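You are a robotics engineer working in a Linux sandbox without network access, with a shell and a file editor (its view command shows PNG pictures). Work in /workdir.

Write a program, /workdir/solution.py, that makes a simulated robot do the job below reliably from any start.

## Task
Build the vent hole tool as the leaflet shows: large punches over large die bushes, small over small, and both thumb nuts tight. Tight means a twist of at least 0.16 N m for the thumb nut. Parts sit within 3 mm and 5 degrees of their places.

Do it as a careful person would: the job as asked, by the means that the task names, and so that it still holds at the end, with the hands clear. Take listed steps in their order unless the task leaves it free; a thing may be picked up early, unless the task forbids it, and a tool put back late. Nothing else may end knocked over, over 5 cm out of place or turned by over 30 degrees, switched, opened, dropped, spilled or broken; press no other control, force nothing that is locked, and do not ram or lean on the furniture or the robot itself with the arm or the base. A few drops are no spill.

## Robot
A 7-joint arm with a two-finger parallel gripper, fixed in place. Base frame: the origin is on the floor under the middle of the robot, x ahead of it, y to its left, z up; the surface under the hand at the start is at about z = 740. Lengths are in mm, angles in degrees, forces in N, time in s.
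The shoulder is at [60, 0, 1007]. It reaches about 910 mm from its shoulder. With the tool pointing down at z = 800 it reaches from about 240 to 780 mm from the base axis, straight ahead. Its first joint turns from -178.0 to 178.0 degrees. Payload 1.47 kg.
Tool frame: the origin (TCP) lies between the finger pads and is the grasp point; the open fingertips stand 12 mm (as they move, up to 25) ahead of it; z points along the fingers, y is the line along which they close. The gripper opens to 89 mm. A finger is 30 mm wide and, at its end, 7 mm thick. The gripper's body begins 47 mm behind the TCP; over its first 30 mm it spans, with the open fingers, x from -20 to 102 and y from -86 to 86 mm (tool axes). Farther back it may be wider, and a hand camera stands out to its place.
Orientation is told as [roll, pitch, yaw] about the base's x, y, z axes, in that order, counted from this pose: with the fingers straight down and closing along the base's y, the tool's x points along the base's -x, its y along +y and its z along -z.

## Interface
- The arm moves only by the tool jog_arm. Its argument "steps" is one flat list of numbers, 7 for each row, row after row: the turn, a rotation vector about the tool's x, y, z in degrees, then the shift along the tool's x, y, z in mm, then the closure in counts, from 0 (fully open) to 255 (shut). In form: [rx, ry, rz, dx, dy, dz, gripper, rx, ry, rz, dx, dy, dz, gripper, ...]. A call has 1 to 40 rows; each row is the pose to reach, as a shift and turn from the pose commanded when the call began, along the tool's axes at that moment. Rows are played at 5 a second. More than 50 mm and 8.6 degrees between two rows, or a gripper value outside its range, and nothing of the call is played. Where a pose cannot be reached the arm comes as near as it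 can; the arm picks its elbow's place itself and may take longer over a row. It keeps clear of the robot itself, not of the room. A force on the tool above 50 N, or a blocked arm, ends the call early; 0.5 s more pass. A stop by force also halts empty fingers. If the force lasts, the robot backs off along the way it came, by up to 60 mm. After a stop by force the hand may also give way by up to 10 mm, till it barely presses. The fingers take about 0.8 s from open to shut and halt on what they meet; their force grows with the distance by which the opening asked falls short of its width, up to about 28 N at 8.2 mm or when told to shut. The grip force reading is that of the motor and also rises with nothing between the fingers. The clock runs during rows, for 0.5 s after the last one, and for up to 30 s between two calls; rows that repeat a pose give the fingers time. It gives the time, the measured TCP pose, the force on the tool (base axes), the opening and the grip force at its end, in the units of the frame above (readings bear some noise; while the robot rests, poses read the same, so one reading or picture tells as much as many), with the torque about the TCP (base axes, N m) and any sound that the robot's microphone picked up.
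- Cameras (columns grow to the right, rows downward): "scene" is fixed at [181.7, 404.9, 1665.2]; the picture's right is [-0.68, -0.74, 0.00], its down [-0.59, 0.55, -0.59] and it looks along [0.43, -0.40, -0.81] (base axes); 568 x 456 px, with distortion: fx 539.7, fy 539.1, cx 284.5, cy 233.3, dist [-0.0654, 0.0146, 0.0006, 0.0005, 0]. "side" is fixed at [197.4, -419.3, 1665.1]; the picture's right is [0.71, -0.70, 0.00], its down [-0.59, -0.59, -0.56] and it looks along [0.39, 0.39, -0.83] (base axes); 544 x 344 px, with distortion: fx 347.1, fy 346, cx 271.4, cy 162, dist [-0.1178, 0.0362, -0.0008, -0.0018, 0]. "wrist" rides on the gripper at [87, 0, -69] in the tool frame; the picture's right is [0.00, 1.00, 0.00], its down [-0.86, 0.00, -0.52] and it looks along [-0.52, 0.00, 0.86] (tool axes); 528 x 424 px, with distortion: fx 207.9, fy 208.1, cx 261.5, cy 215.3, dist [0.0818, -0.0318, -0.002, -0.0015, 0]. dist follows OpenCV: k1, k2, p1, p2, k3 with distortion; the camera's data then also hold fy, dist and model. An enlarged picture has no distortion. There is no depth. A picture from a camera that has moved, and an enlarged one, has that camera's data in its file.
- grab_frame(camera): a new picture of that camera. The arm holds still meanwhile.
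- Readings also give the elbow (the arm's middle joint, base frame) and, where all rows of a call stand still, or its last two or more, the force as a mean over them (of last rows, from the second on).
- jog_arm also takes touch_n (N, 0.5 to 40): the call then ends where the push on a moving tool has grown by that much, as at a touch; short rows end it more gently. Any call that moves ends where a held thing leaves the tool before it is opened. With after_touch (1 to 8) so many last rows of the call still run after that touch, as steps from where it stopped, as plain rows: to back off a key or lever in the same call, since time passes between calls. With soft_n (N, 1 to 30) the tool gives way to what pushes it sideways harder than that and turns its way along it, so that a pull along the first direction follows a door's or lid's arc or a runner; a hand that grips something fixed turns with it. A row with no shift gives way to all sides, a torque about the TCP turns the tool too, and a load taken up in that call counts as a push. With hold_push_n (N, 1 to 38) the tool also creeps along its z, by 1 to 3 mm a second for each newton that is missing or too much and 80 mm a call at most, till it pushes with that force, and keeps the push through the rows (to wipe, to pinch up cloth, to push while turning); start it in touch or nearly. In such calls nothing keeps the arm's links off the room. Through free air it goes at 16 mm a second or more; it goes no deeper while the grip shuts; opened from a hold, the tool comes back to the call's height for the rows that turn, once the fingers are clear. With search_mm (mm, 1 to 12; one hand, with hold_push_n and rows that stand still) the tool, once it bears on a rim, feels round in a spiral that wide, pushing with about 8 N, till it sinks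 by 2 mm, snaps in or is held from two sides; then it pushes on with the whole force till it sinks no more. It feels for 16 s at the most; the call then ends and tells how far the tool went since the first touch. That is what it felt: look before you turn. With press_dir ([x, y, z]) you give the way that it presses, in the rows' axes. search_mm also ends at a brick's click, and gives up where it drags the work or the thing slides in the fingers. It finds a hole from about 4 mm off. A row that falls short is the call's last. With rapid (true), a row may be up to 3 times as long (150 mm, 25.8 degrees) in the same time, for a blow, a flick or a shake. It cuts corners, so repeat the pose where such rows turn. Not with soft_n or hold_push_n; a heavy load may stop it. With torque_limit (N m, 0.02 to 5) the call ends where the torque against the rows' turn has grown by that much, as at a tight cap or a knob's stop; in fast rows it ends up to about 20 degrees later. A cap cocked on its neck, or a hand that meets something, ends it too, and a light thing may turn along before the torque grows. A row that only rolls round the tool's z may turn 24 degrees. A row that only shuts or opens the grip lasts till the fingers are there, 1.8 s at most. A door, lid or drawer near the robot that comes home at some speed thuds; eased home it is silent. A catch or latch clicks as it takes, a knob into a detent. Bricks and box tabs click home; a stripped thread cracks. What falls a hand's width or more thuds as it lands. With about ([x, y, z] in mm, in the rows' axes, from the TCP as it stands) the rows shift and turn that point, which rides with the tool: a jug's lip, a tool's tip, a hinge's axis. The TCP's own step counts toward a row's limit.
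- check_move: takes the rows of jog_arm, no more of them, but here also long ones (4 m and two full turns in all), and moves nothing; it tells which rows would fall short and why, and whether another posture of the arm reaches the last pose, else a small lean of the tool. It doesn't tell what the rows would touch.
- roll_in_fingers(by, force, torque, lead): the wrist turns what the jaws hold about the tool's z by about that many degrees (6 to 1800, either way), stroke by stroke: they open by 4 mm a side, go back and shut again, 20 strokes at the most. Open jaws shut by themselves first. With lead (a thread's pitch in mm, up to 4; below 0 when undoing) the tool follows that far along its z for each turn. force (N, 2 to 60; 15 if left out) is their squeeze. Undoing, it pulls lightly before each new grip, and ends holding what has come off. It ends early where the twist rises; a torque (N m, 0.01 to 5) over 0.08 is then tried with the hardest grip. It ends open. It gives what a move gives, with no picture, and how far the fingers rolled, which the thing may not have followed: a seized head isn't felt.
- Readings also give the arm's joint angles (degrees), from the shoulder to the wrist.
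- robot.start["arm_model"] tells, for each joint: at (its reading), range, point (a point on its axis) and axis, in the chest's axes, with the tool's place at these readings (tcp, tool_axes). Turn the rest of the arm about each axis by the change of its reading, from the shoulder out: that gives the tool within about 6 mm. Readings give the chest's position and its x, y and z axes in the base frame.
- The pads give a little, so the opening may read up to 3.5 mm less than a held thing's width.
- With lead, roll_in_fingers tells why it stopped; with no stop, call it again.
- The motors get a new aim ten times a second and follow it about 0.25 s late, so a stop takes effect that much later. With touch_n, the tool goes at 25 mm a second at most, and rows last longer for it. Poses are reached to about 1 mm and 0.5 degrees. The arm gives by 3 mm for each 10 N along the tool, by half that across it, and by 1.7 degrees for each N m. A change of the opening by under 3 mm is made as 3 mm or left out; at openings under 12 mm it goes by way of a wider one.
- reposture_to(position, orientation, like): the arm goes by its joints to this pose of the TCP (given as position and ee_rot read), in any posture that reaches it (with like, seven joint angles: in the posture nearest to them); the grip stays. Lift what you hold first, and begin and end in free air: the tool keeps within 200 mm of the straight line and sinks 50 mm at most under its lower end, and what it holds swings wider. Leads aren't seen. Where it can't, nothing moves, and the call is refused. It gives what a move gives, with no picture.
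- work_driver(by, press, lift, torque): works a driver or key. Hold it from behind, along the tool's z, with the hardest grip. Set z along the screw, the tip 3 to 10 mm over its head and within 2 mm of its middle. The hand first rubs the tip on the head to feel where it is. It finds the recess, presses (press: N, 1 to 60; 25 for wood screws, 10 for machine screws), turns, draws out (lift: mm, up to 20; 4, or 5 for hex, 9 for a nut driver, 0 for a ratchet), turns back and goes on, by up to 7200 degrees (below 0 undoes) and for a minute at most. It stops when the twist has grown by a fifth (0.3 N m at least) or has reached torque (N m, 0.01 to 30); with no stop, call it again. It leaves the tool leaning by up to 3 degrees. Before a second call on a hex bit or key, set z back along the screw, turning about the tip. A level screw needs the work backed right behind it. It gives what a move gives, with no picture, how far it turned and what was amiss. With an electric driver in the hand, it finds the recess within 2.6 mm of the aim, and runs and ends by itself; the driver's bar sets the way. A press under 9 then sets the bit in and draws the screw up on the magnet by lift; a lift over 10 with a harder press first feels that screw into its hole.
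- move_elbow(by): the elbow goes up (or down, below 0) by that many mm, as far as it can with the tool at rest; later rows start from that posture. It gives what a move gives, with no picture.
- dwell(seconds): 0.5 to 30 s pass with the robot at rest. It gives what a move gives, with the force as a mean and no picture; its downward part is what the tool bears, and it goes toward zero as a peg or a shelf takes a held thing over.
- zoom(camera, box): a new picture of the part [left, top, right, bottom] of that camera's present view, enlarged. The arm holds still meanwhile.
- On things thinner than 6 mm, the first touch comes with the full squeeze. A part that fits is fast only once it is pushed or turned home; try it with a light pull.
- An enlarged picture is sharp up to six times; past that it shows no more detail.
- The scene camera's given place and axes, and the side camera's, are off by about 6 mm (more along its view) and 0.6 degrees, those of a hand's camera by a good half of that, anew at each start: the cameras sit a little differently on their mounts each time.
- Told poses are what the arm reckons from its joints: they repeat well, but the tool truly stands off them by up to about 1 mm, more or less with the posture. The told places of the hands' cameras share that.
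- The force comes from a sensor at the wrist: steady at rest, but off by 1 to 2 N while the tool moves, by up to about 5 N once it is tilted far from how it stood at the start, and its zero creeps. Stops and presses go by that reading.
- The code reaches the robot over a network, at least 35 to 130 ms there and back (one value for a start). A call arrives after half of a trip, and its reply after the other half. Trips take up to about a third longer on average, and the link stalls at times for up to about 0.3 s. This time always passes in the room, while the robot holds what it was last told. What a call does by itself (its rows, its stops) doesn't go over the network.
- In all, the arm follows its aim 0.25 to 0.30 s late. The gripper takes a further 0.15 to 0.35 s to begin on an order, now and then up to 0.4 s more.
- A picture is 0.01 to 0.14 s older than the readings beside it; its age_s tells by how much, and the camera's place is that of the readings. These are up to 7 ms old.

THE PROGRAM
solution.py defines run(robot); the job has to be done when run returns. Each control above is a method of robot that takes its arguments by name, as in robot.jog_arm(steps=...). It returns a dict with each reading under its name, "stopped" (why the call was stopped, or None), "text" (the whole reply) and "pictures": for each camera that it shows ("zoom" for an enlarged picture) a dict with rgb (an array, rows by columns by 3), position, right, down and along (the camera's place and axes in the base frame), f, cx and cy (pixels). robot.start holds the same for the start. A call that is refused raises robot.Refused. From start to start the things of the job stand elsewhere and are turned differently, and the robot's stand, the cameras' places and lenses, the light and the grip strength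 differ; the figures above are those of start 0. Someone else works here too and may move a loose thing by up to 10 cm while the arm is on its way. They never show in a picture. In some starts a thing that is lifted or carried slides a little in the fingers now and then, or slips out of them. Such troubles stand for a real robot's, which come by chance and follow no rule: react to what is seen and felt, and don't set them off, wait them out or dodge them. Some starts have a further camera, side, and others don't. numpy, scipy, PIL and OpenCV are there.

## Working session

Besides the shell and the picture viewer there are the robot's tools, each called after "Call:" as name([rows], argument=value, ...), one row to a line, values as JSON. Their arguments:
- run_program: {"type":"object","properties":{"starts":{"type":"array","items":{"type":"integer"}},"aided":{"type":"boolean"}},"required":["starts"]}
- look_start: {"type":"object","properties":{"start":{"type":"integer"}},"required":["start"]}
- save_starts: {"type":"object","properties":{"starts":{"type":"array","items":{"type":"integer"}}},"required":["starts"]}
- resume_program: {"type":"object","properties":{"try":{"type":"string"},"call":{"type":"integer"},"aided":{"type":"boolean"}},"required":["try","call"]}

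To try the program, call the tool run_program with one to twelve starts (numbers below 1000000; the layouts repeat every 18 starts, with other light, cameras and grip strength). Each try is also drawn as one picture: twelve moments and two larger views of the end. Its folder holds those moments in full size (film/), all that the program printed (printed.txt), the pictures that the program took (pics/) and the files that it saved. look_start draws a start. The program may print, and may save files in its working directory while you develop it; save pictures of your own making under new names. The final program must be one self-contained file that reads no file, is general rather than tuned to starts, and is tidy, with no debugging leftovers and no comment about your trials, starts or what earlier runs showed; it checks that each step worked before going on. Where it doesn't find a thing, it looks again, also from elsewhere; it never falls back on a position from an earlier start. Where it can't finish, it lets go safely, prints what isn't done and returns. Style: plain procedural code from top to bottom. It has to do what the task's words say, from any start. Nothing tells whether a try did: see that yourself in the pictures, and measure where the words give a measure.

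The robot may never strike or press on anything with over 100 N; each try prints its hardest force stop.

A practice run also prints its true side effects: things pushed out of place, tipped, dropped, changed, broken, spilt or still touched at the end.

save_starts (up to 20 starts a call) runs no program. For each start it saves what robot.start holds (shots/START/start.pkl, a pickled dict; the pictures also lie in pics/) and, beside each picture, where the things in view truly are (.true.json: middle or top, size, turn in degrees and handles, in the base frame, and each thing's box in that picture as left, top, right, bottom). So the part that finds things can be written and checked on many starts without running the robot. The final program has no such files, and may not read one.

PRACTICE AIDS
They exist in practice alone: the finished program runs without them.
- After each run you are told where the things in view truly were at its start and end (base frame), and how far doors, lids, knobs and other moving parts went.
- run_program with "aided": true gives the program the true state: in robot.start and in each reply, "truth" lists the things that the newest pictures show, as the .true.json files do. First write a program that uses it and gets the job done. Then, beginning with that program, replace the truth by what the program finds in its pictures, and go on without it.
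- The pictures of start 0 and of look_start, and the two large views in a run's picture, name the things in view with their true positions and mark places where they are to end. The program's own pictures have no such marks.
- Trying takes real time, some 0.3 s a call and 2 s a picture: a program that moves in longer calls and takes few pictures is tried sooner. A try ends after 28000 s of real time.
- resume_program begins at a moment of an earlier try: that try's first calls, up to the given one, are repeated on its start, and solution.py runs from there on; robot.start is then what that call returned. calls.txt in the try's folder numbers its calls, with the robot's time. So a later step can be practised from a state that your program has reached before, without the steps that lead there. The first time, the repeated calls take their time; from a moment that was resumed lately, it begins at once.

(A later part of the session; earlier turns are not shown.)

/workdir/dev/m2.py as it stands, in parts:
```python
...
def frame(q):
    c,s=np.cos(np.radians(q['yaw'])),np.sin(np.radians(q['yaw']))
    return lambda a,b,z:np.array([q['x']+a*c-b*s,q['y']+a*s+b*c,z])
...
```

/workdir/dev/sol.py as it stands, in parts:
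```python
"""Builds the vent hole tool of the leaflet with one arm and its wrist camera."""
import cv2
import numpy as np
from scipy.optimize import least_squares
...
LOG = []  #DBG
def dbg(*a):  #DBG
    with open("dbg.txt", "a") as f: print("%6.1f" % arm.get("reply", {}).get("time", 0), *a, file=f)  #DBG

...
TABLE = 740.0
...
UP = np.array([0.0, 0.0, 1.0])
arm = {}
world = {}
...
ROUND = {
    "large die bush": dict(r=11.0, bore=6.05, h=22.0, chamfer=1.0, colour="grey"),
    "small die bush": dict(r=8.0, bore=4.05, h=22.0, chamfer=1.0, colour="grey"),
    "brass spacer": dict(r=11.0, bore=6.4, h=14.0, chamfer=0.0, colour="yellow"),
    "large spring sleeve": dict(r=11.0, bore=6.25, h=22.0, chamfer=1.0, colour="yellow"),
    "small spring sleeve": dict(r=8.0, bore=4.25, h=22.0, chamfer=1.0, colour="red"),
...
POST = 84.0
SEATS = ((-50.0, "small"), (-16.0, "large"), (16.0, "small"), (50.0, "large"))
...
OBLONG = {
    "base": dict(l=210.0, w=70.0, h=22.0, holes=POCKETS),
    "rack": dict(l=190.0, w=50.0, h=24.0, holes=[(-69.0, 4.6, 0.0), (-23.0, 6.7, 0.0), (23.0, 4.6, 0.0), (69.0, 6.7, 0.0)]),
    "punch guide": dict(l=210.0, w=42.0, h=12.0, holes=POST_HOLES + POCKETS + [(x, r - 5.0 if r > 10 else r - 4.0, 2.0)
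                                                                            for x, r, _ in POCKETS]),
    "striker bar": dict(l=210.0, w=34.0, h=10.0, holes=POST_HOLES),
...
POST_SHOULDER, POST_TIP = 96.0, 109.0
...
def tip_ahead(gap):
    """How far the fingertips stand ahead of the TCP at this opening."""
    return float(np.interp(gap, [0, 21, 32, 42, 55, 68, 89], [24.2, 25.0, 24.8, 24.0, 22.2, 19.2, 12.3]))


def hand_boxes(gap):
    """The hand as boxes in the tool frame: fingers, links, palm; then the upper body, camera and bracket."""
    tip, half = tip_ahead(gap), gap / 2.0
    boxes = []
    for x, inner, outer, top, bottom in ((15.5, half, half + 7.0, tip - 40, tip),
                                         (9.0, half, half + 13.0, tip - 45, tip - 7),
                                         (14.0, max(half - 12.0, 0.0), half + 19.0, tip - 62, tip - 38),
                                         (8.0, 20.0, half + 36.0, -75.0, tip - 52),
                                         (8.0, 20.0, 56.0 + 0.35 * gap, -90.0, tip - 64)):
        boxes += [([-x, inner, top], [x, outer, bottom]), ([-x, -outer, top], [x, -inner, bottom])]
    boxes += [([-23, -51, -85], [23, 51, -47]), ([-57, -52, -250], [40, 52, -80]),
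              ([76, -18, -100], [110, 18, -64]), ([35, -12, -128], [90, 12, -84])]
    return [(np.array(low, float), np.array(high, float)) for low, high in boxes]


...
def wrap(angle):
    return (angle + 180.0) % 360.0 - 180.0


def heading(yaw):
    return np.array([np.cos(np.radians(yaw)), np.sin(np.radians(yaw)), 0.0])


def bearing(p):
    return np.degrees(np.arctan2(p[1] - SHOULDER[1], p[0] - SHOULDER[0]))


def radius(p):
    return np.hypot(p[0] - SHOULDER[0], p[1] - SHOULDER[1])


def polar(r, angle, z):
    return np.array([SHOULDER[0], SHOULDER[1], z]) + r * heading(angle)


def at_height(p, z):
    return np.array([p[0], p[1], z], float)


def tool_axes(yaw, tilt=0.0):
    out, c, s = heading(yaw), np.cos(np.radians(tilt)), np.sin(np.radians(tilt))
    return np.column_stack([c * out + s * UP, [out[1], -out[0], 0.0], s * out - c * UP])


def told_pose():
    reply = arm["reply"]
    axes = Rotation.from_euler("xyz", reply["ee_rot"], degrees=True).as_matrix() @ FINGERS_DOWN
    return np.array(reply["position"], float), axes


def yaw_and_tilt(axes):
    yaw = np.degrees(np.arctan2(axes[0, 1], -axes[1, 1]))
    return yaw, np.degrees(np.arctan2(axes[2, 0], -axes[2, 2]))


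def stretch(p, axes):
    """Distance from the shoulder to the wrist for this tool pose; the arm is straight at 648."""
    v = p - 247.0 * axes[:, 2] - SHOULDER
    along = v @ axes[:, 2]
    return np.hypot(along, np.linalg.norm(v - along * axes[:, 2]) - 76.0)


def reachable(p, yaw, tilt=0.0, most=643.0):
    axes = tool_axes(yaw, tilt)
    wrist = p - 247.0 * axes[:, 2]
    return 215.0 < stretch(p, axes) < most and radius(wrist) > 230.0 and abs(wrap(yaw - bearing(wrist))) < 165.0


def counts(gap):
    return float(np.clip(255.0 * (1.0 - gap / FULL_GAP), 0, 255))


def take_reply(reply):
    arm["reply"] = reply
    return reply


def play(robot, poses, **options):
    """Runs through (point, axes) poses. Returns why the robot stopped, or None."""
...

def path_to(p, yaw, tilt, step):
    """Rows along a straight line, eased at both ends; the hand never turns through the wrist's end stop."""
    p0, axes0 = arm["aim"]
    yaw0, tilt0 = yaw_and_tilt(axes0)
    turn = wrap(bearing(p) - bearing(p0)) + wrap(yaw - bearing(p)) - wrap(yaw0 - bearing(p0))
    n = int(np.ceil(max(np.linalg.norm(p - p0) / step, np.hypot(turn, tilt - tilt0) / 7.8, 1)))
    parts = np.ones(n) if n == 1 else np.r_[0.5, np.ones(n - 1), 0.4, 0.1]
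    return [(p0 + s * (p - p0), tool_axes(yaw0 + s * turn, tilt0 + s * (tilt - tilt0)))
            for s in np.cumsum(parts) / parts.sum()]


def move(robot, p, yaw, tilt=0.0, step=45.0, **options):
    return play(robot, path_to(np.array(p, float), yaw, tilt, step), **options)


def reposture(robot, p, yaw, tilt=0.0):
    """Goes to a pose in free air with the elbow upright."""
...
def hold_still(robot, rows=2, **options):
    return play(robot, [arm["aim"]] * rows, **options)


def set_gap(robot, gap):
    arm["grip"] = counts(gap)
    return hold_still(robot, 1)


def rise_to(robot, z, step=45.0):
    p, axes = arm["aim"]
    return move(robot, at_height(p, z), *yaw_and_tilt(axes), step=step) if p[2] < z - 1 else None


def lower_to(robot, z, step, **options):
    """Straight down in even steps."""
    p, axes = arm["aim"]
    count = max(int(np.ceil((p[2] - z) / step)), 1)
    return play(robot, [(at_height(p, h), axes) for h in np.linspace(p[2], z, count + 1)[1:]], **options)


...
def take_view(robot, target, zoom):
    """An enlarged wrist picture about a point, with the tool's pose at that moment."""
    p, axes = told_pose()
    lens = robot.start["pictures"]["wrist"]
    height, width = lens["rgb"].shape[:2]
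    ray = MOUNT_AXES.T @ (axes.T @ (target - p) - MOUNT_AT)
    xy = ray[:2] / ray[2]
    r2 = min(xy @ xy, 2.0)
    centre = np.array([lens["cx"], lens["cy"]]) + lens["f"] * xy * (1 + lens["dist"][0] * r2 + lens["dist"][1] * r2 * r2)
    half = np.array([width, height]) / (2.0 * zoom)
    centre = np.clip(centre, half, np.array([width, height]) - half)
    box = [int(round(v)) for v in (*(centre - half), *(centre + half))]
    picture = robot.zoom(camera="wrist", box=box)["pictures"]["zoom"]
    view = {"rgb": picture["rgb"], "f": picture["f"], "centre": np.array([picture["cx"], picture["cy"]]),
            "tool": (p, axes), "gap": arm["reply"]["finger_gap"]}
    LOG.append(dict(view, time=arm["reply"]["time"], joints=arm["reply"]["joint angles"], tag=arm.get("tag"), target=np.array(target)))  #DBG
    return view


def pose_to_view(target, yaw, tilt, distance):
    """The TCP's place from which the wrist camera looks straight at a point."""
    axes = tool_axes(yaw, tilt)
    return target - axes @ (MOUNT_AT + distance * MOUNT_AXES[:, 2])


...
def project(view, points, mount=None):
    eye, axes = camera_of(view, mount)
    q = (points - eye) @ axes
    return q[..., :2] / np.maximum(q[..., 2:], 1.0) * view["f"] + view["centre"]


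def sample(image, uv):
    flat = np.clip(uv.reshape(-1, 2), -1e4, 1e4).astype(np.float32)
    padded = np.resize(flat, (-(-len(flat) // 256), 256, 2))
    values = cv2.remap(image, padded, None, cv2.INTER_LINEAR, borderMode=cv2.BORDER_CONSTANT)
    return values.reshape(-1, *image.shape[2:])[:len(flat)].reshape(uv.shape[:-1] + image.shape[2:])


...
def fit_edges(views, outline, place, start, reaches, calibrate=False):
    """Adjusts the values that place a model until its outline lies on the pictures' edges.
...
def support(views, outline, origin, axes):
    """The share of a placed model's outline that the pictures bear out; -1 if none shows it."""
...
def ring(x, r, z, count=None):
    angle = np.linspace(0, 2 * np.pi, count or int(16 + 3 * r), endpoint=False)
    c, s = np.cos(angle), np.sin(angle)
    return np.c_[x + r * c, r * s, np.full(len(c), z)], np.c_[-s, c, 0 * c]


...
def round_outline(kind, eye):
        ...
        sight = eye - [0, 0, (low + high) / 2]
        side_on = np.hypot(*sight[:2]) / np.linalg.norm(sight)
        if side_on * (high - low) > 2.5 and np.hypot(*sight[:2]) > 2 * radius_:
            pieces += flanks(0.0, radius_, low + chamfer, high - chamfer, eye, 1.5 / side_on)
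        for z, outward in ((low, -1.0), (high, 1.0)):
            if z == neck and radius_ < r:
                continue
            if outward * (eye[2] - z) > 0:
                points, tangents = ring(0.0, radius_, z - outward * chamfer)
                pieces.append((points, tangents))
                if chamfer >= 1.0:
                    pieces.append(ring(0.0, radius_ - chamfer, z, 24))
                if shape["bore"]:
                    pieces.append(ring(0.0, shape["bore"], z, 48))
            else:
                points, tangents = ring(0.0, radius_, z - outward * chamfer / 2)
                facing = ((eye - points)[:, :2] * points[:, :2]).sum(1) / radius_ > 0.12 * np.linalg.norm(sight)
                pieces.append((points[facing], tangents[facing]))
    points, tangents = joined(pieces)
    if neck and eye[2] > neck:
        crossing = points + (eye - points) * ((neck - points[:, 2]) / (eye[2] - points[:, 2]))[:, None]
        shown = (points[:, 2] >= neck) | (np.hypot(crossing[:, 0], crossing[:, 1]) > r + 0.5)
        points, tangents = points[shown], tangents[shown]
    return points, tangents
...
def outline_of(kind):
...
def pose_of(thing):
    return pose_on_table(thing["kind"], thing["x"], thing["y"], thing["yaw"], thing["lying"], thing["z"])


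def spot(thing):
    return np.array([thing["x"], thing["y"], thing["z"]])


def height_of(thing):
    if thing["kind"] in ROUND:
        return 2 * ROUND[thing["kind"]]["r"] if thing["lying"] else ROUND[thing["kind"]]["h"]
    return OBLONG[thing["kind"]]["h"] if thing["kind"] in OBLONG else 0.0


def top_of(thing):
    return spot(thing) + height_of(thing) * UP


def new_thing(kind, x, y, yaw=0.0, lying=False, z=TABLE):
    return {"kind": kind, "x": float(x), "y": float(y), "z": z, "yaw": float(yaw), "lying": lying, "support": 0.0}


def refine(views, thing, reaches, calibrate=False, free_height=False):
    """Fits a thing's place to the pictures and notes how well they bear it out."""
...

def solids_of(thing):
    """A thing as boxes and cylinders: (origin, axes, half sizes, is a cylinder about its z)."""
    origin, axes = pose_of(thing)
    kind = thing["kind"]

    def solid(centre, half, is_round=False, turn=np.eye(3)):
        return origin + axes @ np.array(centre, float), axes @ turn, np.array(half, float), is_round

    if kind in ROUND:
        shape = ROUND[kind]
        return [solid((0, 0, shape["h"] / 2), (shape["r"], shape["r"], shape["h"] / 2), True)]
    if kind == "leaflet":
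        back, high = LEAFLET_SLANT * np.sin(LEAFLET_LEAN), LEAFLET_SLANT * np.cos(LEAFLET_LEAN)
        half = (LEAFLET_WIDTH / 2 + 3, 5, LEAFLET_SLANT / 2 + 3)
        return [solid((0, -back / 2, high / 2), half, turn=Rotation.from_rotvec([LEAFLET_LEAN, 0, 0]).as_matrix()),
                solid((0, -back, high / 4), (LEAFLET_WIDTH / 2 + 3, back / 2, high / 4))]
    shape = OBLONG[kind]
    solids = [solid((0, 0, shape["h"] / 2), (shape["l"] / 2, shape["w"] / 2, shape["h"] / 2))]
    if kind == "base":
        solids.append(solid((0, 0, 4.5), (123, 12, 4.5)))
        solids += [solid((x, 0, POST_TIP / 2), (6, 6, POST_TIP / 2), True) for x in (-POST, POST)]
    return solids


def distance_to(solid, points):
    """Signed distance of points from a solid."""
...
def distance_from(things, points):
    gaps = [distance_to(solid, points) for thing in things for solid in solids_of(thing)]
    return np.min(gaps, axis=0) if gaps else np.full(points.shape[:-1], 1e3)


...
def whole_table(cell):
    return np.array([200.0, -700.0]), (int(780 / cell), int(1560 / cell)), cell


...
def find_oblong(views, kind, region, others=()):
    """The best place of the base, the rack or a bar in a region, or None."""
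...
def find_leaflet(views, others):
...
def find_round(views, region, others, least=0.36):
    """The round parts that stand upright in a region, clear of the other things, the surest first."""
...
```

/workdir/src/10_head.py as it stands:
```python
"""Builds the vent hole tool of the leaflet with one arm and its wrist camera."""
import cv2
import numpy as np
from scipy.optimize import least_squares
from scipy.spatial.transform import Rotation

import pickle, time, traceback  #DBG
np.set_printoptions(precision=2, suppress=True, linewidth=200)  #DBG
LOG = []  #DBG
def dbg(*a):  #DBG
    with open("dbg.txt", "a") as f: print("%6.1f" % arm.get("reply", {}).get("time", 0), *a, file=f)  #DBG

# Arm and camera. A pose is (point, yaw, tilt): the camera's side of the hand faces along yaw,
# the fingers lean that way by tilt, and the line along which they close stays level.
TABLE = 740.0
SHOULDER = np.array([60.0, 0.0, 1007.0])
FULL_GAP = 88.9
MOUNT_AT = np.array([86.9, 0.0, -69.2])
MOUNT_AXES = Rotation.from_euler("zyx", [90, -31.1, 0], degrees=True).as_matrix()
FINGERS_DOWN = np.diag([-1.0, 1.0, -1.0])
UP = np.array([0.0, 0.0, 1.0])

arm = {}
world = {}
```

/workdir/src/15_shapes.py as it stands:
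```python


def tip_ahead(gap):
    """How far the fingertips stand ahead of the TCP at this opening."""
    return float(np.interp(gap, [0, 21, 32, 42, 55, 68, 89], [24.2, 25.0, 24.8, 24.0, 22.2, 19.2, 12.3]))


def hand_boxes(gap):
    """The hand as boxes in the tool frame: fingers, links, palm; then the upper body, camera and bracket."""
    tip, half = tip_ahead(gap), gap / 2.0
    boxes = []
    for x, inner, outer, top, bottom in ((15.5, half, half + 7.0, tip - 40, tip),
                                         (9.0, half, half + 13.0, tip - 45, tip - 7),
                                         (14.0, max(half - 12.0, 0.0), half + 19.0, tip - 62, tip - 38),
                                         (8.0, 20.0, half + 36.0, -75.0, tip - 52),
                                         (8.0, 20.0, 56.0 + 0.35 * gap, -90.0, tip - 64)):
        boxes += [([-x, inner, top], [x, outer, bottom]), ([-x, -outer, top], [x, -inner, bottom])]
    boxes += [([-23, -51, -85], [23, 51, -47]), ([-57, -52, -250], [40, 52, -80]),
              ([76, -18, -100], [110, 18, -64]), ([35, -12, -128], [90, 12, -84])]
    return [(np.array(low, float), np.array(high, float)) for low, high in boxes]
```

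View /workdir/pics/a.png

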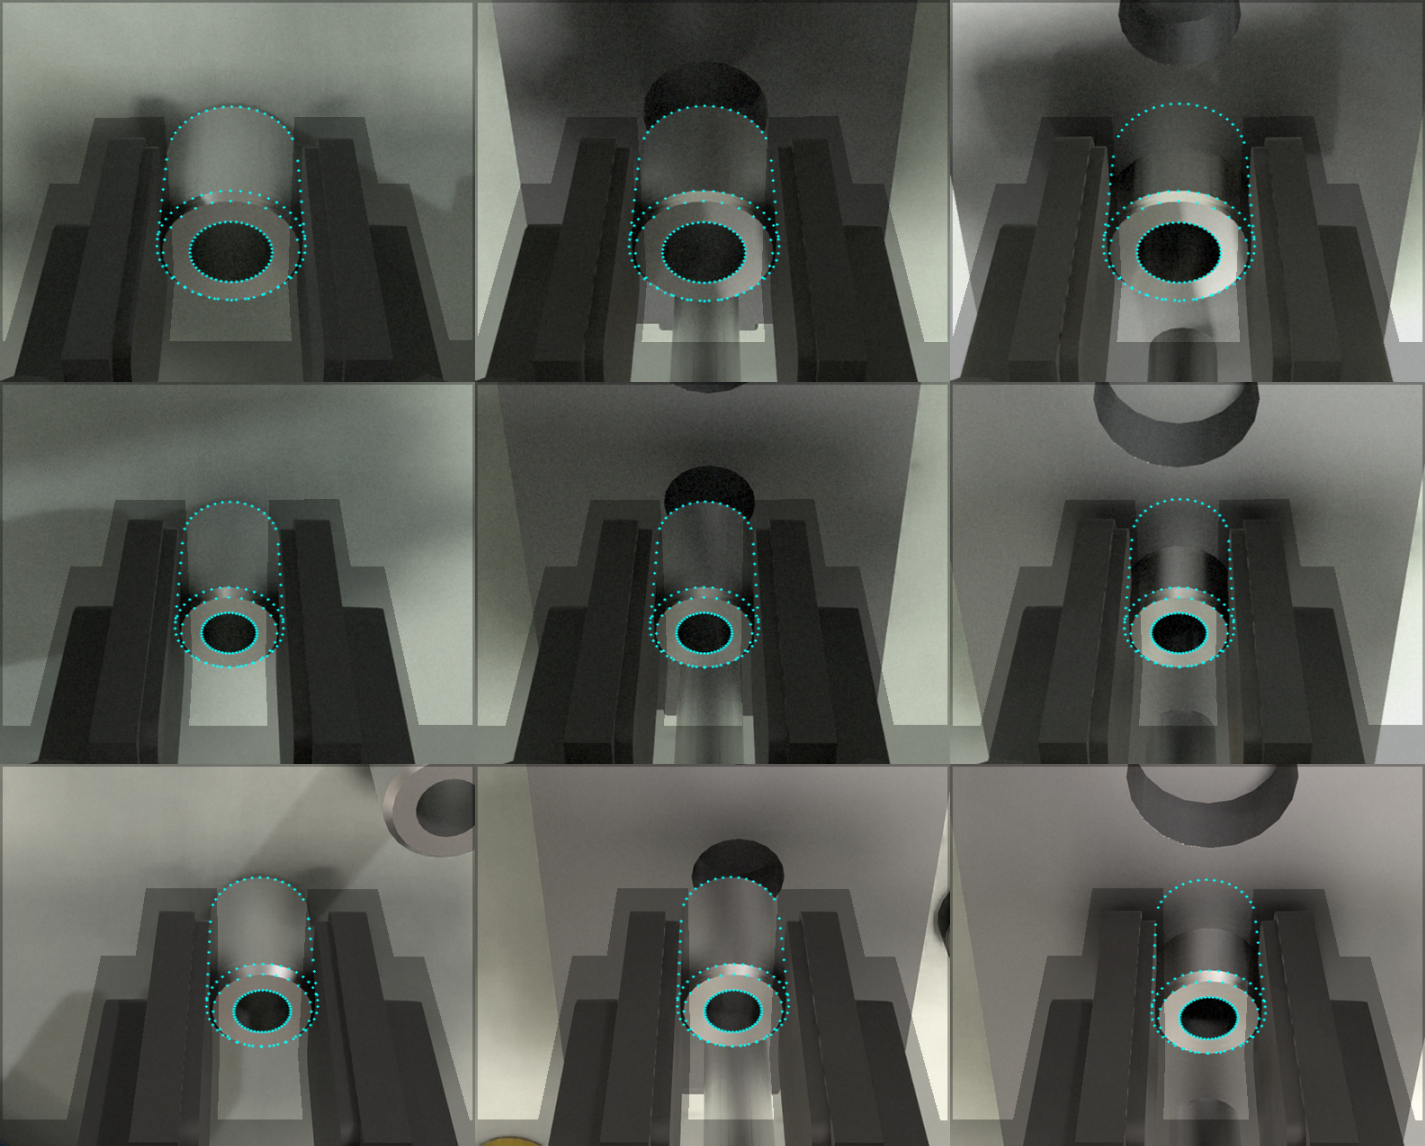

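```bash
cd /workdir
python3 - <<'EOF'
s=open('src/35_models.py').read()
s=s.replace("ring(0.0, radius_, z - outward * chamfer / 2)","ring(0.0, radius_, z - outward * chamfer)")
s=s.replace('''def top_of(thing):''','''def width_of(kind):
    return 2 * ROUND[kind]["r"] if kind in ROUND else OBLONG[kind]["w"]


def top_of(thing):''')
old=s[s.index('def solids_of(thing):'):s.index('    def solid(centre')]
s=s.replace(old,'''def solids_of(thing):
    """A thing as boxes and cylinders: (origin, axes, half sizes, is a cylinder about its z)."""
    origin, axes = pose_of(thing)
    kind = thing["kind"]

''')
open('src/35_models.py','w').write(s)

s=open('src/15_shapes.py').read()
s=s.replace("(14.0, max(half - 12.0, 0.0), half + 19.0","(14.0, min(half, 0.5 * half + 7.0), half + 19.0")
open('src/15_shapes.py','w').write(s)

s=open('src/10_head.py').read()
s=s.replace("import cv2\n","from functools import lru_cache\n\nimport cv2\n")
open('src/10_head.py','w').write(s)

s=open('src/12_parts.py').read()
s+='''
# For each part, above the table: where its foot ends up and where it first meets the work.
# Then how far above its foot the fingertips take it.
HEIGHTS = {
    "die bush": (10.0, 22.0, 14.0),
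    "brass spacer": (22.0, POST_TIP, 6.0),
    "punch guide": (36.0, POST_TIP, 2.5),
    "spring sleeve": (46.0, 48.0, 8.0),
    "punch": (37.0, 68.0, 32.5),
    "striker bar": (78.0, POST_TIP, 2.0),
    "buffer ring": (88.0, POST_TIP, 2.0),
    "thumb nut": (96.0, POST_TIP, 3.0),
}


def heights_of(kind):
    return HEIGHTS[kind.replace("large ", "").replace("small ", "")]
'''
open('src/12_parts.py','w').write(s)

s=open('src/20_motion.py').read()
s=s.replace('''def path_to(p, yaw, tilt, step):
    """Rows along a straight line, eased at both ends; the hand never turns through the wrist's end stop."""
    p0, axes0 = arm["aim"]
    yaw0, tilt0 = yaw_and_tilt(axes0)
''','''def aimed_pose():
    return (arm["aim"][0], *yaw_and_tilt(arm["aim"][1]))


def path(start, goal, step=45.0):
    """Rows along a straight line, eased at both ends; the hand never turns through the wrist's end stop."""
    (p0, yaw0, tilt0), (p, yaw, tilt) = start, goal
''')
s=s.replace("return play(robot, path_to(np.array(p, float), yaw, tilt, step), **options)","return play(robot, path(aimed_pose(), (p, yaw, tilt), step), **options)")
s=s.replace('''def rise_to(robot, z, step=45.0):
    p, axes = arm["aim"]
    return move(robot, at_height(p, z), *yaw_and_tilt(axes), step=step) if p[2] < z - 1 else None
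''','''def rise_by(robot, height, step=20.0):
    p, yaw, tilt = aimed_pose()
    return move(robot, p + height * UP, yaw, tilt, step)
''')
s=s.replace('''    lens = robot.start["pictures"]["wrist"]
''','''    lens = arm["lens"]
''')
open('src/20_motion.py','w').write(s)
EOF
cat > src/60_hand.py <<'EOF'


# ---------------------------------------------------------------- room for the hand

def box_points(low, high, spacing):
    lines = [np.linspace(a, b, int(np.ceil((b - a) / spacing)) + 1) for a, b in zip(low, high)]
    grid = np.array(np.meshgrid(*lines)).reshape(3, -1).T
    return grid[(grid == low).any(1) | (grid == high).any(1)]


@lru_cache(maxsize=None)
def hand_points(gap):
    """Points on the hand's surface, in the tool frame."""
    return np.vstack([box_points(low, high, 3.0 if high[2] > 0 else 7.0 if high[2] > -70 else 14.0)
                      for low, high in hand_boxes(gap)])


def held_points():
    """Points on a box around the held part, in the tool frame."""
    if arm["held"] is None:
        return np.zeros((0, 3))
    kind, origin, axes = arm["held"]
    half = solids_of(new_thing(kind, 0, 0))[0][2]
    return origin + (box_points(-half, half, 7.0) + half[2] * UP) @ axes.T


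def all_things():
    return world["fixed"] + world["built"] + world["loose"]


def solids_near(p, but=None, within=300.0):
    solids = [solid for thing in all_things() if thing is not but for solid in solids_of(thing)]
    return [solid for solid in solids if distance_to(solid, p) < within]


def clearance(points, p, axes, solids, most=12.0):
    """The least distance of points that ride with the tool from the solids, counted up to most."""
    placed = p + points @ axes.T
    low, high, least = placed.min(0), placed.max(0), most
    for solid in solids:
        origin, turn, half, _ = solid
        extent = np.abs(turn) @ half + most
        if np.all(origin + extent > low) and np.all(origin - extent < high):
            near = placed[placed[:, 2] < origin[2] + extent[2]]
            near = near[np.all(np.abs(near - origin) < extent, axis=1)]
            if len(near):
                least = min(least, distance_to(solid, near).min())
    return least


def raised(pose, z):
    """The pose lifted to z, and drawn in as far as the arm's reach needs."""
    p, yaw, tilt = pose
    p = at_height(p, max(z, p[2]))
    while stretch(p, tool_axes(yaw, tilt)) > 645.0 and radius(p) > 300.0:
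        p = p - 3.0 * heading(bearing(p))
    return p, yaw, tilt


def travel(robot, p, yaw, tilt=0.0):
    """Goes to a pose, as high above the things as the hand and what it holds need."""
    start, goal = aimed_pose(), (p, yaw, tilt)
    points = np.vstack([hand_points(round(arm["reply"]["finger_gap"])), held_points()])
    solids = solids_near(p, within=2000.0)
    ways = []
    for z in (0.0, 830.0, 865.0, 905.0, 950.0, 1000.0, 1060.0):
        stops = [start] + [raised(pose, z) for pose in (start, goal) if pose[0][2] < z - 3] + [goal]
        if start[0][2] >= z - 3 > p[2] or len(stops) != 3 or True:
            poses = [pose for a, b in zip(stops, stops[1:]) for pose in path(a, b, 12.0)]
        shortfall = 0.0
        for q, axes in poses:
            wanted = min(12.0, 1.0 + 0.15 * min(np.linalg.norm((q - end[0])[:2]) + 2 * abs(wrap(yaw_and_tilt(axes)[0] - end[1]))
                                                for end in (start, goal)))
            shortfall = max(shortfall, wanted - clearance(points, q, axes, solids), stretch(q, axes) - 647.0)
        ways.append((shortfall, z, stops))
        if shortfall <= 0:
            break
    shortfall, z, stops = min(ways, key=lambda way: way[:2])
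    if shortfall > 0: dbg("   travel short", shortfall, z, start, goal)  #DBG
    return play(robot, [pose for a, b in zip(stops, stops[1:]) for pose in path(a, b)])
EOF
python3 - <<'EOF'
s=open('/workdir/src/60_hand.py').read()
s=s.replace('''        if start[0][2] >= z - 3 > p[2] or len(stops) != 3 or True:
            poses = [pose for a, b in zip(stops, stops[1:]) for pose in path(a, b, 12.0)]
        shortfall = 0.0
        for q, axes in poses:
''','''        shortfall = 0.0
        for q, axes in (pose for a, b in zip(stops, stops[1:]) for pose in path(a, b, 12.0)):
''')
open('/workdir/src/60_hand.py','w').write(s)
EOF
cat > src/50_world.py <<'EOF'


# ---------------------------------------------------------------- learning the table

def survey(robot, shift):
    """Pictures of the whole table from a row of places high above it."""
    arm["tag"] = "survey"  #DBG
    arm["grip"] = 0.0
    angles = np.array([-40.0, -20.0, 0.0, 20.0, 40.0, 58.0]) + shift
    views = []
    for angle in angles if bearing(arm["aim"][0]) < 10 else angles[::-1]:
        travel(robot, polar(570.0 - 3.0 * abs(shift), angle, 1065.0), angle, 21.0)
        for reach, side in ((470.0, 0.0), (790.0, -120.0), (790.0, 120.0)):
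            views.append(take_view(robot, polar(reach, angle, TABLE) + side * heading(angle + 90), 2.1))
    return views


def calibrate(robot, base):
    """Measures how the camera sits on the hand from several looks at the base, and with it the base's place."""
    arm["tag"] = "calib"  #DBG
    middle = top_of(base) + 20 * UP
    out = bearing(middle)
    along = out + (base["yaw"] - out) % 180.0
    views = []
    for yaw, tilt, distance in ((along - 180, 0, None), (along - 180, 27, 300), (out, 31, 340), (out, 5, 260),
                                (along, 27, 300), (along, 0, None)):
        p = pose_to_view(middle, yaw, tilt, distance) if distance else at_height(middle, 900.0)
        if reachable(p, yaw, tilt):
            travel(robot, p, yaw, tilt)
            views.append(take_view(robot, middle + (0 if distance else 25) * heading(yaw), 2.3 if distance else 1.9))
    refine(views, base, (14.0,), calibrate=True)
    refine(views, base, (6.0, 2.5, 1.5, 0.8, 0.5), calibrate=True, free_height=True)
    dbg("base", brief(base), arm["mount"])  #DBG
    base["z"] = TABLE
    return base["support"] > 0.45


def take_stock(views):
    """Finds the rack, the leaflet and all loose parts in the pictures of a survey."""
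    world["fixed"], world["loose"] = [world["base"]], []
    for kind in ("rack", "punch guide", "striker bar"):
        if not any(thing["kind"] == kind for thing in world["built"]):
            thing = find_oblong(views, kind, whole_table(3.0), all_things())
            world["fixed" if kind == "rack" else "loose"] += [thing] if thing else []
    world["leaflet"] = world.get("leaflet") or find_leaflet(views, all_things())
    world["fixed"] += [world["leaflet"]] if world["leaflet"] else []
    world["loose"] += find_round(views, whole_table(1.0), all_things())
    world["known"] = True
    dbg("stock", [brief(t) for t in world["fixed"] + world["loose"]])  #DBG


def look_over_table(robot):
    world["surveys"] += 1
    return survey(robot, (0.0, 7.0, -7.0, 3.0, -11.0)[(world["surveys"] - 1) % 5])


def learn_table(robot):
    for _ in range(3):
        views = look_over_table(robot)
        base = find_oblong(views, "base", whole_table(3.0))
        if base:
            world["base"], world["leaflet"] = base, find_leaflet(views, [base])
            world["fixed"] = [thing for thing in (base, world["leaflet"]) if thing]
            if calibrate(robot, base):
                world["leaflet"] = None
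                take_stock(views)
                return True
            arm["mount"] = np.zeros(6)
    return False


def look_closely(robot, thing):
    """Looks at a loose part from above and fits its kind and place. False if it isn't there."""
    arm["tag"] = "look " + thing["kind"]  #DBG
    target, out = top_of(thing), bearing(spot(thing))
    solids = solids_near(target)
    for tilt, turn in ((t, a) for t in (25.0, 33.0, 41.0, 49.0, 57.0) for a in (0.0, 25.0, -25.0)):
        p = pose_to_view(target, out + turn, tilt, 250.0)
        if reachable(p, out + turn, tilt) and clearance(hand_points(89), p, tool_axes(out + turn, tilt), solids, 20.0) >= 20.0:
            break
    travel(robot, p, out + turn, tilt)
    kind = thing["kind"]
    view = take_view(robot, target, 6.0 if kind in ROUND else 2.0)
    if kind in ROUND:
        rivals = [dict(thing, kind=other) for other in ROUND if ROUND[other]["colour"] == ROUND[kind]["colour"]]
    else:
        rivals = [dict(thing, yaw=thing["yaw"] + turn) for turn in (0.0, 180.0)]
    rivals = sorted((refine([view], rival, (8.0, 1.5, 0.8, 0.5)) for rival in rivals), key=lambda rival: -rival["support"])
    dbg(" look", brief(thing), "->", [brief(t) for t in rivals[:2]])  #DBG
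    thing.update(rivals[0])
    return thing["support"] > 0.45


def brief(t): return "%s %.1f,%.1f,%.1f y%.1f%s s%.2f" % (t["kind"], t["x"], t["y"], t["z"], t["yaw"], " LYING" * t["lying"], t["support"])  #DBG
EOF
cat > src/70_pick.py <<'EOF'


# ---------------------------------------------------------------- picking up and setting down

PAD_HALF = 15.5
SPARE = 6.0


def pose_with_tips_at(point, yaw, tilt, slide, gap):
    """The tool pose that puts the fingertips' edge, slide mm from its middle, at a point."""
    return point - tool_axes(yaw, tilt) @ [slide, 0.0, tip_ahead(gap)], yaw, tilt


def lowest_edge(tilt, slide):
    """The least height of that place on the edge, with the fingers' lower corners clear of the table."""
    return 1.7 + (PAD_HALF + np.sign(tilt) * slide) * abs(np.sin(np.radians(tilt)))


def grasp_options(thing):
    """Ways to take a thing: (cost, fit for assembly, the edge's place, yaw, tilt, slide)."""
    kind, foot, out = thing["kind"], spot(thing), bearing(spot(thing))
    height, grip = height_of(thing), heights_of(kind)[2]
    if kind in OBLONG:
        for yaw in (thing["yaw"], thing["yaw"] + 180.0):
            for shift in (0.0, -6.0, 6.0):
                yield 0.2 * abs(shift), True, foot + grip * UP + shift * heading(yaw), yaw, 0.0, 0.0
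            for tilt in (0.0, 10.0, 20.0, 30.0, 40.0, 48.0, -10.0, -20.0):
                slide = -np.sign(tilt) * min(0.6 * abs(tilt), 13.0)
                for shift in (0.0, -8.0, 8.0, -16.0, 16.0):
                    yield (6.0 + 0.1 * abs(tilt) + 0.3 * abs(shift), False,
                           foot + lowest_edge(tilt, slide) * UP + shift * heading(yaw), yaw, tilt, slide)
        return
    for turn in np.arange(-157.5, 158.0, 7.5):
        for slide in (0.0,) if kind == "thumb nut" else (0.0, -3.0, 3.0, -6.0, 6.0):
            yield 0.4 * abs(slide) + 0.006 * abs(turn), True, foot + grip * UP, out + turn, 0.0, slide
        for tilt in (0.0, 12.0, 24.0, 34.0, 42.0, 50.0) if abs(turn) < 100 else (0.0,):
            for slide in (-13.0, -9.0, -5.0, 0.0, 5.0, 9.0):
                for overlap in {min(most, height - lowest_edge(tilt, slide)) for most in (14.0, 9.0, 5.0)}:
                    off_middle = abs(slide + 0.5 * overlap * np.sin(np.radians(tilt)))
                    if overlap > 4.2 and off_middle < 12.0:
                        yield (6.0 + 0.06 * tilt + 0.15 * off_middle + 0.4 * max(10.0 - overlap, 0) + 0.006 * abs(turn), False,
                               foot + (height - overlap) * UP, out + turn, tilt, slide)


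def plan_grasp(thing):
    """The best grasp that the arm reaches and the neighbours leave room for: (pose, fit for assembly), or None."""
    width = width_of(thing["kind"])
    points = np.vstack([hand_points(width + SPARE), hand_points(width)])
    solids = solids_near(spot(thing), thing)
    best, best_score = None, -np.inf
    for cost, final, point, yaw, tilt, slide in sorted(grasp_options(thing), key=lambda option: option[0]):
        if 6.0 - cost <= best_score:
            break
        p = pose_with_tips_at(point, yaw, tilt, slide, width)[0]
        if reachable(p, yaw, tilt) and reachable(p + 40 * UP, yaw, tilt):
            room = clearance(points, p, tool_axes(yaw, tilt), solids, 6.0)
            if room > 1.5 and room - cost > best_score:
                best, best_score = ((p, yaw, tilt), final), room - cost
                arm["why"] = (round(room, 1), round(cost, 1), round(wrap(yaw - bearing(p))), tilt, slide, round(point[2] - TABLE, 1), final)  #DBG
    return best


def holding():
    return arm["held"] is not None and abs(arm["reply"]["finger_gap"] + 1.5 - width_of(arm["held"][0])) < 3.5


def held_pose():
    """Origin and axes of the held part in the base frame."""
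    p, axes = told_pose()
    return p + axes @ arm["held"][1], axes @ arm["held"][2]


def view_of_part(robot, kind, origin, axes):
    """An enlarged picture of a part that lies in or just under the hand."""
    if kind in ROUND:
        return take_view(robot, origin + ROUND[kind]["h"] / 2 * axes[:, 2], 4.0)
    return take_view(robot, origin + 35.0 * told_pose()[1][:, 0], 1.9)


def fit_held(view, reaches, free):
    """The held part's place in the fingers as a picture shows it, and how well that is borne out.

    The part may have shifted along the table (free = 1), or in any way that the pads allow (free = 3).
    """
    kind, origin, axes = arm["held"]
    p, tool = view["tool"]
    level = tool.T @ heading(yaw_and_tilt(tool)[0])
    pivot = np.array([0.0, 0.0, 20.0])

    def in_hand(values):
        along, up, pitch = np.r_[values, 0.0, 0.0][:3]
        turn = cv2.Rodrigues(np.radians([0.0, pitch, 0.0]))[0]
        return pivot + turn @ (origin - pivot) + along * level + up * tool[2], turn @ axes

    def place(values):
        moved, turned = in_hand(values)
        return p + tool @ moved, tool @ turned

    values = fit_edges([view], outline_of(kind), place, np.zeros(free), reaches)
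    return (kind, *in_hand(values)), support([view], outline_of(kind), *place(values)), values


def steer(robot, point, target):
    """Moves the tool so that a point that rides with it comes to the target, making up for the arm's present error."""
    aim, axes = arm["aim"]
    p, told = told_pose()
    goal = aim + target - (p + told @ point)
    return play(robot, [(goal, axes)] * 2, touch_n=5.0)


def pick_up(robot, thing, pose):
    """Takes a part and lifts it clear of the table. False if it isn't where it was, or isn't held."""
    p, yaw, tilt = pose
    kind = thing["kind"]
    width = width_of(kind)
    lowest = (p + hand_points(width) @ tool_axes(yaw, tilt).T)[:, 2].min()
    above = max(top_of(thing)[2] + 12.0 - lowest, 20.0)
    arm["grip"] = counts(width + SPARE)
    if travel(robot, p + above * UP, yaw, tilt):
        return False
    arm["tag"] = "hover " + kind  #DBG
    seen = refine([view_of_part(robot, kind, *pose_of(thing))], dict(thing), (6.0, 1.0, 0.5))
    dbg(" hover", arm["why"], spot(seen) - spot(thing), "yaw %.1f s%.2f" % (seen["yaw"] - thing["yaw"], seen["support"]), "err", told_pose()[0] - arm["aim"][0])  #DBG
    if seen["support"] < 0.3 or np.linalg.norm(spot(seen) - spot(thing)) > 2.5:
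        return False
    if steer(robot, np.zeros(3), p + (above - 5.0) * UP) or lower_to(robot, p[2] + 3.0, 4.5, touch_n=4.0) or steer(robot, np.zeros(3), p):
        rise_by(robot, above)
        return False
    set_gap(robot, 0.0)
    at, axes = told_pose()
    origin, turned = pose_of(thing)
    lean = axes.T @ turned
    lean[1], lean[:, 1] = 0.0, 0.0
    if kind in ROUND and not thing["lying"]:
        lean[:, 0] = np.cross([0.0, 1.0, 0.0], lean[:, 2])
    lean[:, 1] = np.cross(lean[:, 2], lean[:, 0])
    arm["held"] = (kind, axes.T @ (origin - at) * [1.0, 0.0, 1.0], lean / np.linalg.norm(lean, axis=0))
    arm["tag"] = "taken " + kind  #DBG
    view = view_of_part(robot, kind, *held_pose())
    held, borne_out, values = fit_held(view, (1.5, 0.8, 0.4), 1)
    dbg(" taken gap %.1f" % arm["reply"]["finger_gap"], "err", at - p, values, "s%.2f" % borne_out, "free", fit_held(view, (1.5, 0.8, 0.4), 3)[2])  #DBG
    if not holding() or borne_out < 0.3:
        let_go(robot, above)
        return False
    arm["held"] = held
    arm["as_seen"] = fit_held(view, (0.8, 0.4), 3)[0]
    world["loose"].remove(thing)
    rise_by(robot, 30.0, 12.0)
    return holding()


def let_go(robot, rise):
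    set_gap(robot, width_of(arm["held"][0]) + SPARE)
    hold_still(robot, 1)
    arm["held"] = None
    rise_by(robot, rise, 12.0)


def check_grip(robot):
    """Looks at the held part and notes where it has slid to. Returns how far it slid, or None if it is gone."""
    if not holding():
        return None
    kind = arm["held"][0]
    arm["tag"] = "held " + kind  #DBG
    view = view_of_part(robot, kind, *held_pose())
    now, borne_out, values = fit_held(view, (8.0, 2.0, 1.0, 0.5, 0.4), 3)
    p, tool = view["tool"]
    corners = solids_of(new_thing(kind, 0, 0))[0][2] * [[1, 0, 0], [-1, 0, 0], [1, 0, 2], [-1, 0, 2]]
    before, after = (project(view, p + (origin + corners @ axes.T) @ tool.T) for _, origin, axes in (arm["as_seen"], now))
    slid = np.linalg.norm(after - before, axis=1)[sample(np.ones(view["rgb"].shape[:2]), before) > 0].max(initial=0.0) * 140.0 / view["f"]
    dbg(" held", values, "s%.2f slid %.2f gap %.1f" % (borne_out, slid, arm["reply"]["finger_gap"]))  #DBG
    if slid > 0.4 and borne_out > 0.3:
        arm["held"] = arm["as_seen"] = now
    return slid


def pose_to_stand(foot, yaw):
    """The tool pose in which the held part stands upright with its foot at a point."""
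    _, origin, axes = arm["held"]
    tilt = np.degrees(np.arctan2(axes[0, 2], -axes[2, 2]))
    return foot - tool_axes(yaw, tilt) @ origin, yaw, tilt


def free_place():
    """A pose for standing the held part on a clear piece of table, within easy reach: (foot, yaw)."""
    kind = arm["held"][0]
    seen = cv2.convexHull(np.float32(world["on_table"]))
    feet = np.array([polar(r, angle, TABLE) for r in np.arange(300.0, 661.0, 15.0) for angle in np.arange(-60.0, 70.0, 2.0)])
    feet = feet[[cv2.pointPolygonTest(seen, (float(x), float(y)), True) > -20.0 for x, y, _ in feet]]
    length = np.linspace(-95.0, 95.0, 9) if kind in OBLONG else np.zeros(1)
    options = []
    for turn in (0.0, 30.0, -30.0, 60.0, -60.0, 90.0, -90.0):
        yaws = np.array([bearing(foot) + turn for foot in feet])
        line = feet[:, None] + length[:, None] * np.array([heading(yaw) for yaw in yaws])[:, None]
        room = distance_from(all_things(), line + 3 * UP).min(1) - width_of(kind) / 2
        score = np.minimum(room, 45.0) - 0.03 * np.linalg.norm(feet - arm["aim"][0], axis=1) - 0.02 * abs(turn)
        options += zip(score, feet, yaws)
    points = np.vstack([hand_points(width_of(kind) + SPARE), held_points()])
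    for _, foot, yaw in sorted(options, key=lambda option: -option[0]):
        p, _, tilt = pose_to_stand(foot, yaw)
        if reachable(p, yaw, tilt) and clearance(points, p, tool_axes(yaw, tilt), solids_near(p)) > 8.0:
            return foot, yaw
    return options[0][1:]


def set_down(robot):
    """Stands the held part on the table, where it can be taken from straight above."""
    foot, yaw = free_place()
    travel(robot, *pose_to_stand(foot + 25.0 * UP, yaw))
    if check_grip(robot) is None:
        return False
    move(robot, *pose_to_stand(foot + 8.0 * UP, yaw), step=6.0, touch_n=4.0)
    lower_to(robot, arm["aim"][0][2] - 12.0, 1.5, touch_n=3.0)
    origin, axes = held_pose()
    thing = new_thing(arm["held"][0], origin[0], origin[1], np.degrees(np.arctan2(axes[1, 0], axes[0, 0])))
    dbg(" set down", brief(thing), origin[2])  #DBG
    let_go(robot, 35.0)
    world["loose"].append(thing)
    return True
EOF
cat > src/80_build.py <<'EOF'


# ---------------------------------------------------------------- building

def job_steps():
    """The parts in the leaflet's order, each at its place on the base."""
    base = world["base"]
    posts = (-POST, POST)
    parts = ([(size + " die bush", x) for x, size in SEATS] + [("brass spacer", x) for x in posts] + [("punch guide", 0.0)]
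             + [(size + " spring sleeve", x) for x, size in SEATS] + [(size + " punch", x) for x, size in SEATS]
             + [("striker bar", 0.0)] + [("buffer ring", x) for x in posts] + [("thumb nut", x) for x in posts])
    return [new_thing(kind, *(spot(base) + x * heading(base["yaw"]))[:2], base["yaw"], z=TABLE + heights_of(kind)[0])
            for kind, x in parts]


def plan_fitting(seat):
    """How to turn the hand for this seat, and how far above it the hand has to stop: (yaw, height), or None."""
    kind, _, axes = arm["held"]
    width = width_of(kind)
    if kind == "punch guide":
        yaws = [seat["yaw"] + (0.0 if axes[0, 0] > 0 else 180.0)]
    else:
        yaws = seat["yaw"] + np.arange(0.0, 360.0, 7.5 if kind in ROUND else 180.0)
    points = np.vstack([hand_points(width + SPARE), hand_points(width)])
    solids = solids_near(spot(seat))
    for height in np.arange(0.0, 20.0, 2.0) if kind == "brass spacer" else (0.0, 1.5):
        options = []
        for yaw in yaws:
            p, _, tilt = pose_to_stand(spot(seat) + height * UP, yaw)
            if reachable(p, yaw, tilt) and abs(tilt) < 10.0:
                tool = tool_axes(yaw, tilt)
                room = clearance(points, p, tool, solids, 5.0)
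                beside = clearance(points, p + 4.0 * UP, tool, solids, 8.0)
                if room > (2.0 if kind == "brass spacer" else 0.3):
                    options.append((room + beside - 0.01 * abs(wrap(yaw - bearing(p))), yaw))
        if options:
            return max(options)[1], height
    return None


def work_in(robot, seat, goal):
    """Lowers the held part from just over the work until its foot is at the goal's height."""
    kind = seat["kind"]
    on_post = heights_of(kind)[1] == POST_TIP
    tolerance = 1.0 if "sleeve" in kind else 2.0
    beyond = 3.0 if goal[2] == seat["z"] else 0.0
    for help_ in ({}, {"hold_push_n": 6.0}, {"hold_push_n": 10.0, "search_mm": 2.5}, {"hold_push_n": 12.0}):
        if help_:
            hold_still(robot, 5, **help_)
            arm["aim"] = told_pose()
            dbg("  help", help_, held_pose()[0] - goal, arm["reply"]["ft_force"], arm["reply"]["stopped"])  #DBG
        left = held_pose()[0][2] - goal[2]
        if left > tolerance:
            lower_to(robot, arm["aim"][0][2] - left - beyond, 3.5 if on_post else 1.5, touch_n=6.0)
        dbg("  down", held_pose()[0] - goal, arm["reply"]["ft_force"], arm["reply"]["ee_rot"])  #DBG
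        if not holding() or held_pose()[0][2] - goal[2] < tolerance:
            return holding()
    return False


def line_up(robot, seat):
    """Brings the held part to just over where it enters. Returns the foot's goal, or None."""
    entry = at_height(spot(seat), TABLE + heights_of(seat["kind"])[1])
    for _ in range(3):
        plan = plan_fitting(seat)
        if plan is None:
            return None
        yaw, height = plan
        travel(robot, *pose_to_stand(entry + 12.0 * UP, yaw))
        slid = check_grip(robot)
        if slid is None:
            return None
        if slid <= 0.4:
            for above in (7.0, 3.0):
                dbg("  steer", held_pose()[0] - entry, "yaw %.0f" % wrap(yaw - seat["yaw"]), height)  #DBG
                steer(robot, arm["held"][1], entry + above * UP)
            dbg("  lined up", held_pose()[0] - entry, arm["reply"]["ee_rot"])  #DBG
            return spot(seat) + height * UP
    return None


def is_seated(robot, seat):
    arm["tag"] = "seated " + seat["kind"]  #DBG
    seen = refine([view_of_part(robot, seat["kind"], *pose_of(seat))], dict(seat), (6.0, 1.0, 0.5))
    dbg(" seated", spot(seen) - spot(seat), "s%.2f" % seen["support"])  #DBG
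    return seen["support"] > 0.2 and np.linalg.norm(spot(seen) - spot(seat)) < 2.5


def screw_on(robot, seat):
    """Runs the held nut down the thread and tightens it."""
    lower_to(robot, arm["aim"][0][2] - 10.0, 1.0, touch_n=4.0)
    dbg("  nut touch", held_pose()[0] - spot(seat), arm["reply"]["text"])  #DBG
    for _ in range(4):
        reply = take_reply(robot.roll_in_fingers(by=1800, force=15, torque=0.22, lead=1.25))
        arm["aim"] = told_pose()
        dbg("  roll", held_pose()[0] - spot(seat), reply["text"])  #DBG
        if reply["stopped"]:
            break
    return True


def fit_part(robot, seat):
    """Puts the held part on its seat, lets go and checks it."""
    entry = TABLE + heights_of(seat["kind"])[1]
    for _ in range(2):
        goal = line_up(robot, seat)
        if goal is None:
            return False
        fitted = screw_on(robot, seat) if seat["kind"] == "thumb nut" else work_in(robot, seat, goal)
        rise = max(entry + 12.0 - held_pose()[0][2], 25.0)
        if fitted:
            let_go(robot, rise)
            return is_seated(robot, seat) or True
        rise_by(robot, rise, 6.0)
    return False


def do_step(robot, seat):
    """One try at a step: find the part, take it and fit it."""
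    kind = seat["kind"]
    if not world["known"] or not any(thing["kind"] == kind for thing in world["loose"]):
        take_stock(look_over_table(robot))
    choice = [thing for thing in world["loose"] if thing["kind"] == kind]
    if not choice:
        return False
    thing = min(choice, key=lambda thing: radius(spot(thing)) - 1000.0 * min(thing["support"] or 1.0, 0.55))
    if not look_closely(robot, thing):
        world["known"] = False
        return False
    grasp = plan_grasp(thing) if thing["kind"] == kind else None
    if grasp is None:
        dbg(" no grasp")  #DBG
        return False
    if pick_up(robot, thing, grasp[0]) and grasp[1] and fit_part(robot, seat):
        return True
    if not (holding() and set_down(robot)):
        arm["held"], world["known"] = None, False
    return False


def build(robot):
    """Returns the steps that are left undone."""
    steps = job_steps()
    world["on_table"] = [spot(thing)[:2] for thing in all_things() if thing["support"] > 0.55]
    for number, seat in enumerate(steps):
        if number < len(world["built"]): continue  #DBG
        dbg("STEP", number, seat["kind"], "call", robot.count)  #DBG
        pickle.dump((arm, world), open("state%02d.pkl" % number, "wb"))  #DBG
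        if not any(do_step(robot, seat) for _ in range(8)):
            return [step["kind"] for step in steps[number:]]
        world["built"].append(seat)
    return []


def run(robot):
    arm.update(reply=robot.start, lens=robot.start["pictures"]["wrist"], grip=0.0, held=None, mount=np.zeros(6))
    arm["aim"] = told_pose()
    world.update(fixed=[], built=[], loose=[], surveys=0, known=False)
    reposture(robot, polar(570.0, -40.0, 1065.0), -40.0, 21.0)
    undone = build(robot) if learn_table(robot) else ["everything: the base was not found"]
    if undone:
        print("Not done:", ", ".join(undone))
    p, yaw, tilt = aimed_pose()
    travel(robot, *raised((p, yaw, tilt), 1000.0))
EOF
cat > dev/wrap.py <<'EOF'
RESUME = None
class Counted:
    def __init__(self, robot, count=0):
        self.robot, self.count, self.start, self.Refused = robot, count, robot.start, robot.Refused
    def __getattr__(self, name):
        def call(**k):
            self.count += 1
            return getattr(self.robot, name)(**k)
        return call
_run = run
def run(robot):
    robot = Counted(robot)
    try:
        if RESUME:
            a, w = pickle.load(open(RESUME, "rb")); arm.update(a); world.update(w)
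            if "resumed" in globals(): resumed(robot)
            else: print("undone", build(robot))
        else:
            _run(robot)
    except Exception:
        dbg(traceback.format_exc()); print("EXC", traceback.format_exc()[-300:])
    for l in LOG: l["rgb"] = cv2.imencode(".png", l["rgb"])[1]
    pickle.dump(LOG, open("log.pkl", "wb"))
    print("built", len(world["built"]), "surveys", world["surveys"], "t", arm["reply"]["time"])
EOF
python3 build.py dev/wrap.py && cd dev && cat > t5.py <<'EOF'
import sol,json,sys; from sol import *
sol.dbg=lambda *a:None
def load_truth(s):
    T=json.load(open(f'/workdir/shots/{s%18}/pics/000_scene.true.json'))['things']
    return T
if __name__=='__main__':
    print(json.dumps(load_truth(0)[6])[:600])
    print(len(hand_points(28)))
EOF
python3 t5.py; df -h /workdir | tail -1; du -sh /workdir/runs; head -5 ../runs/008_start4/calls.txt | cut -c1-200
```

```text
{"name": "large die bush", "centre": [691.0, 165.0, 751.0], "size": [22.0, 21.0, 22.0], "yaw": -173.0, "tilt": 0, "foot_top_z": [740.0, 762.0], "box": [196, 275, 209, 289]}
3716
/dev/vda        252G  1.7G   80G   3% /
237M	/workdir/runs
1 3.8 s reposture_to
2 4.6 s jog_arm
3 4.7 s zoom
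4 4.8 s zoom
5 4.8 s zoom
```

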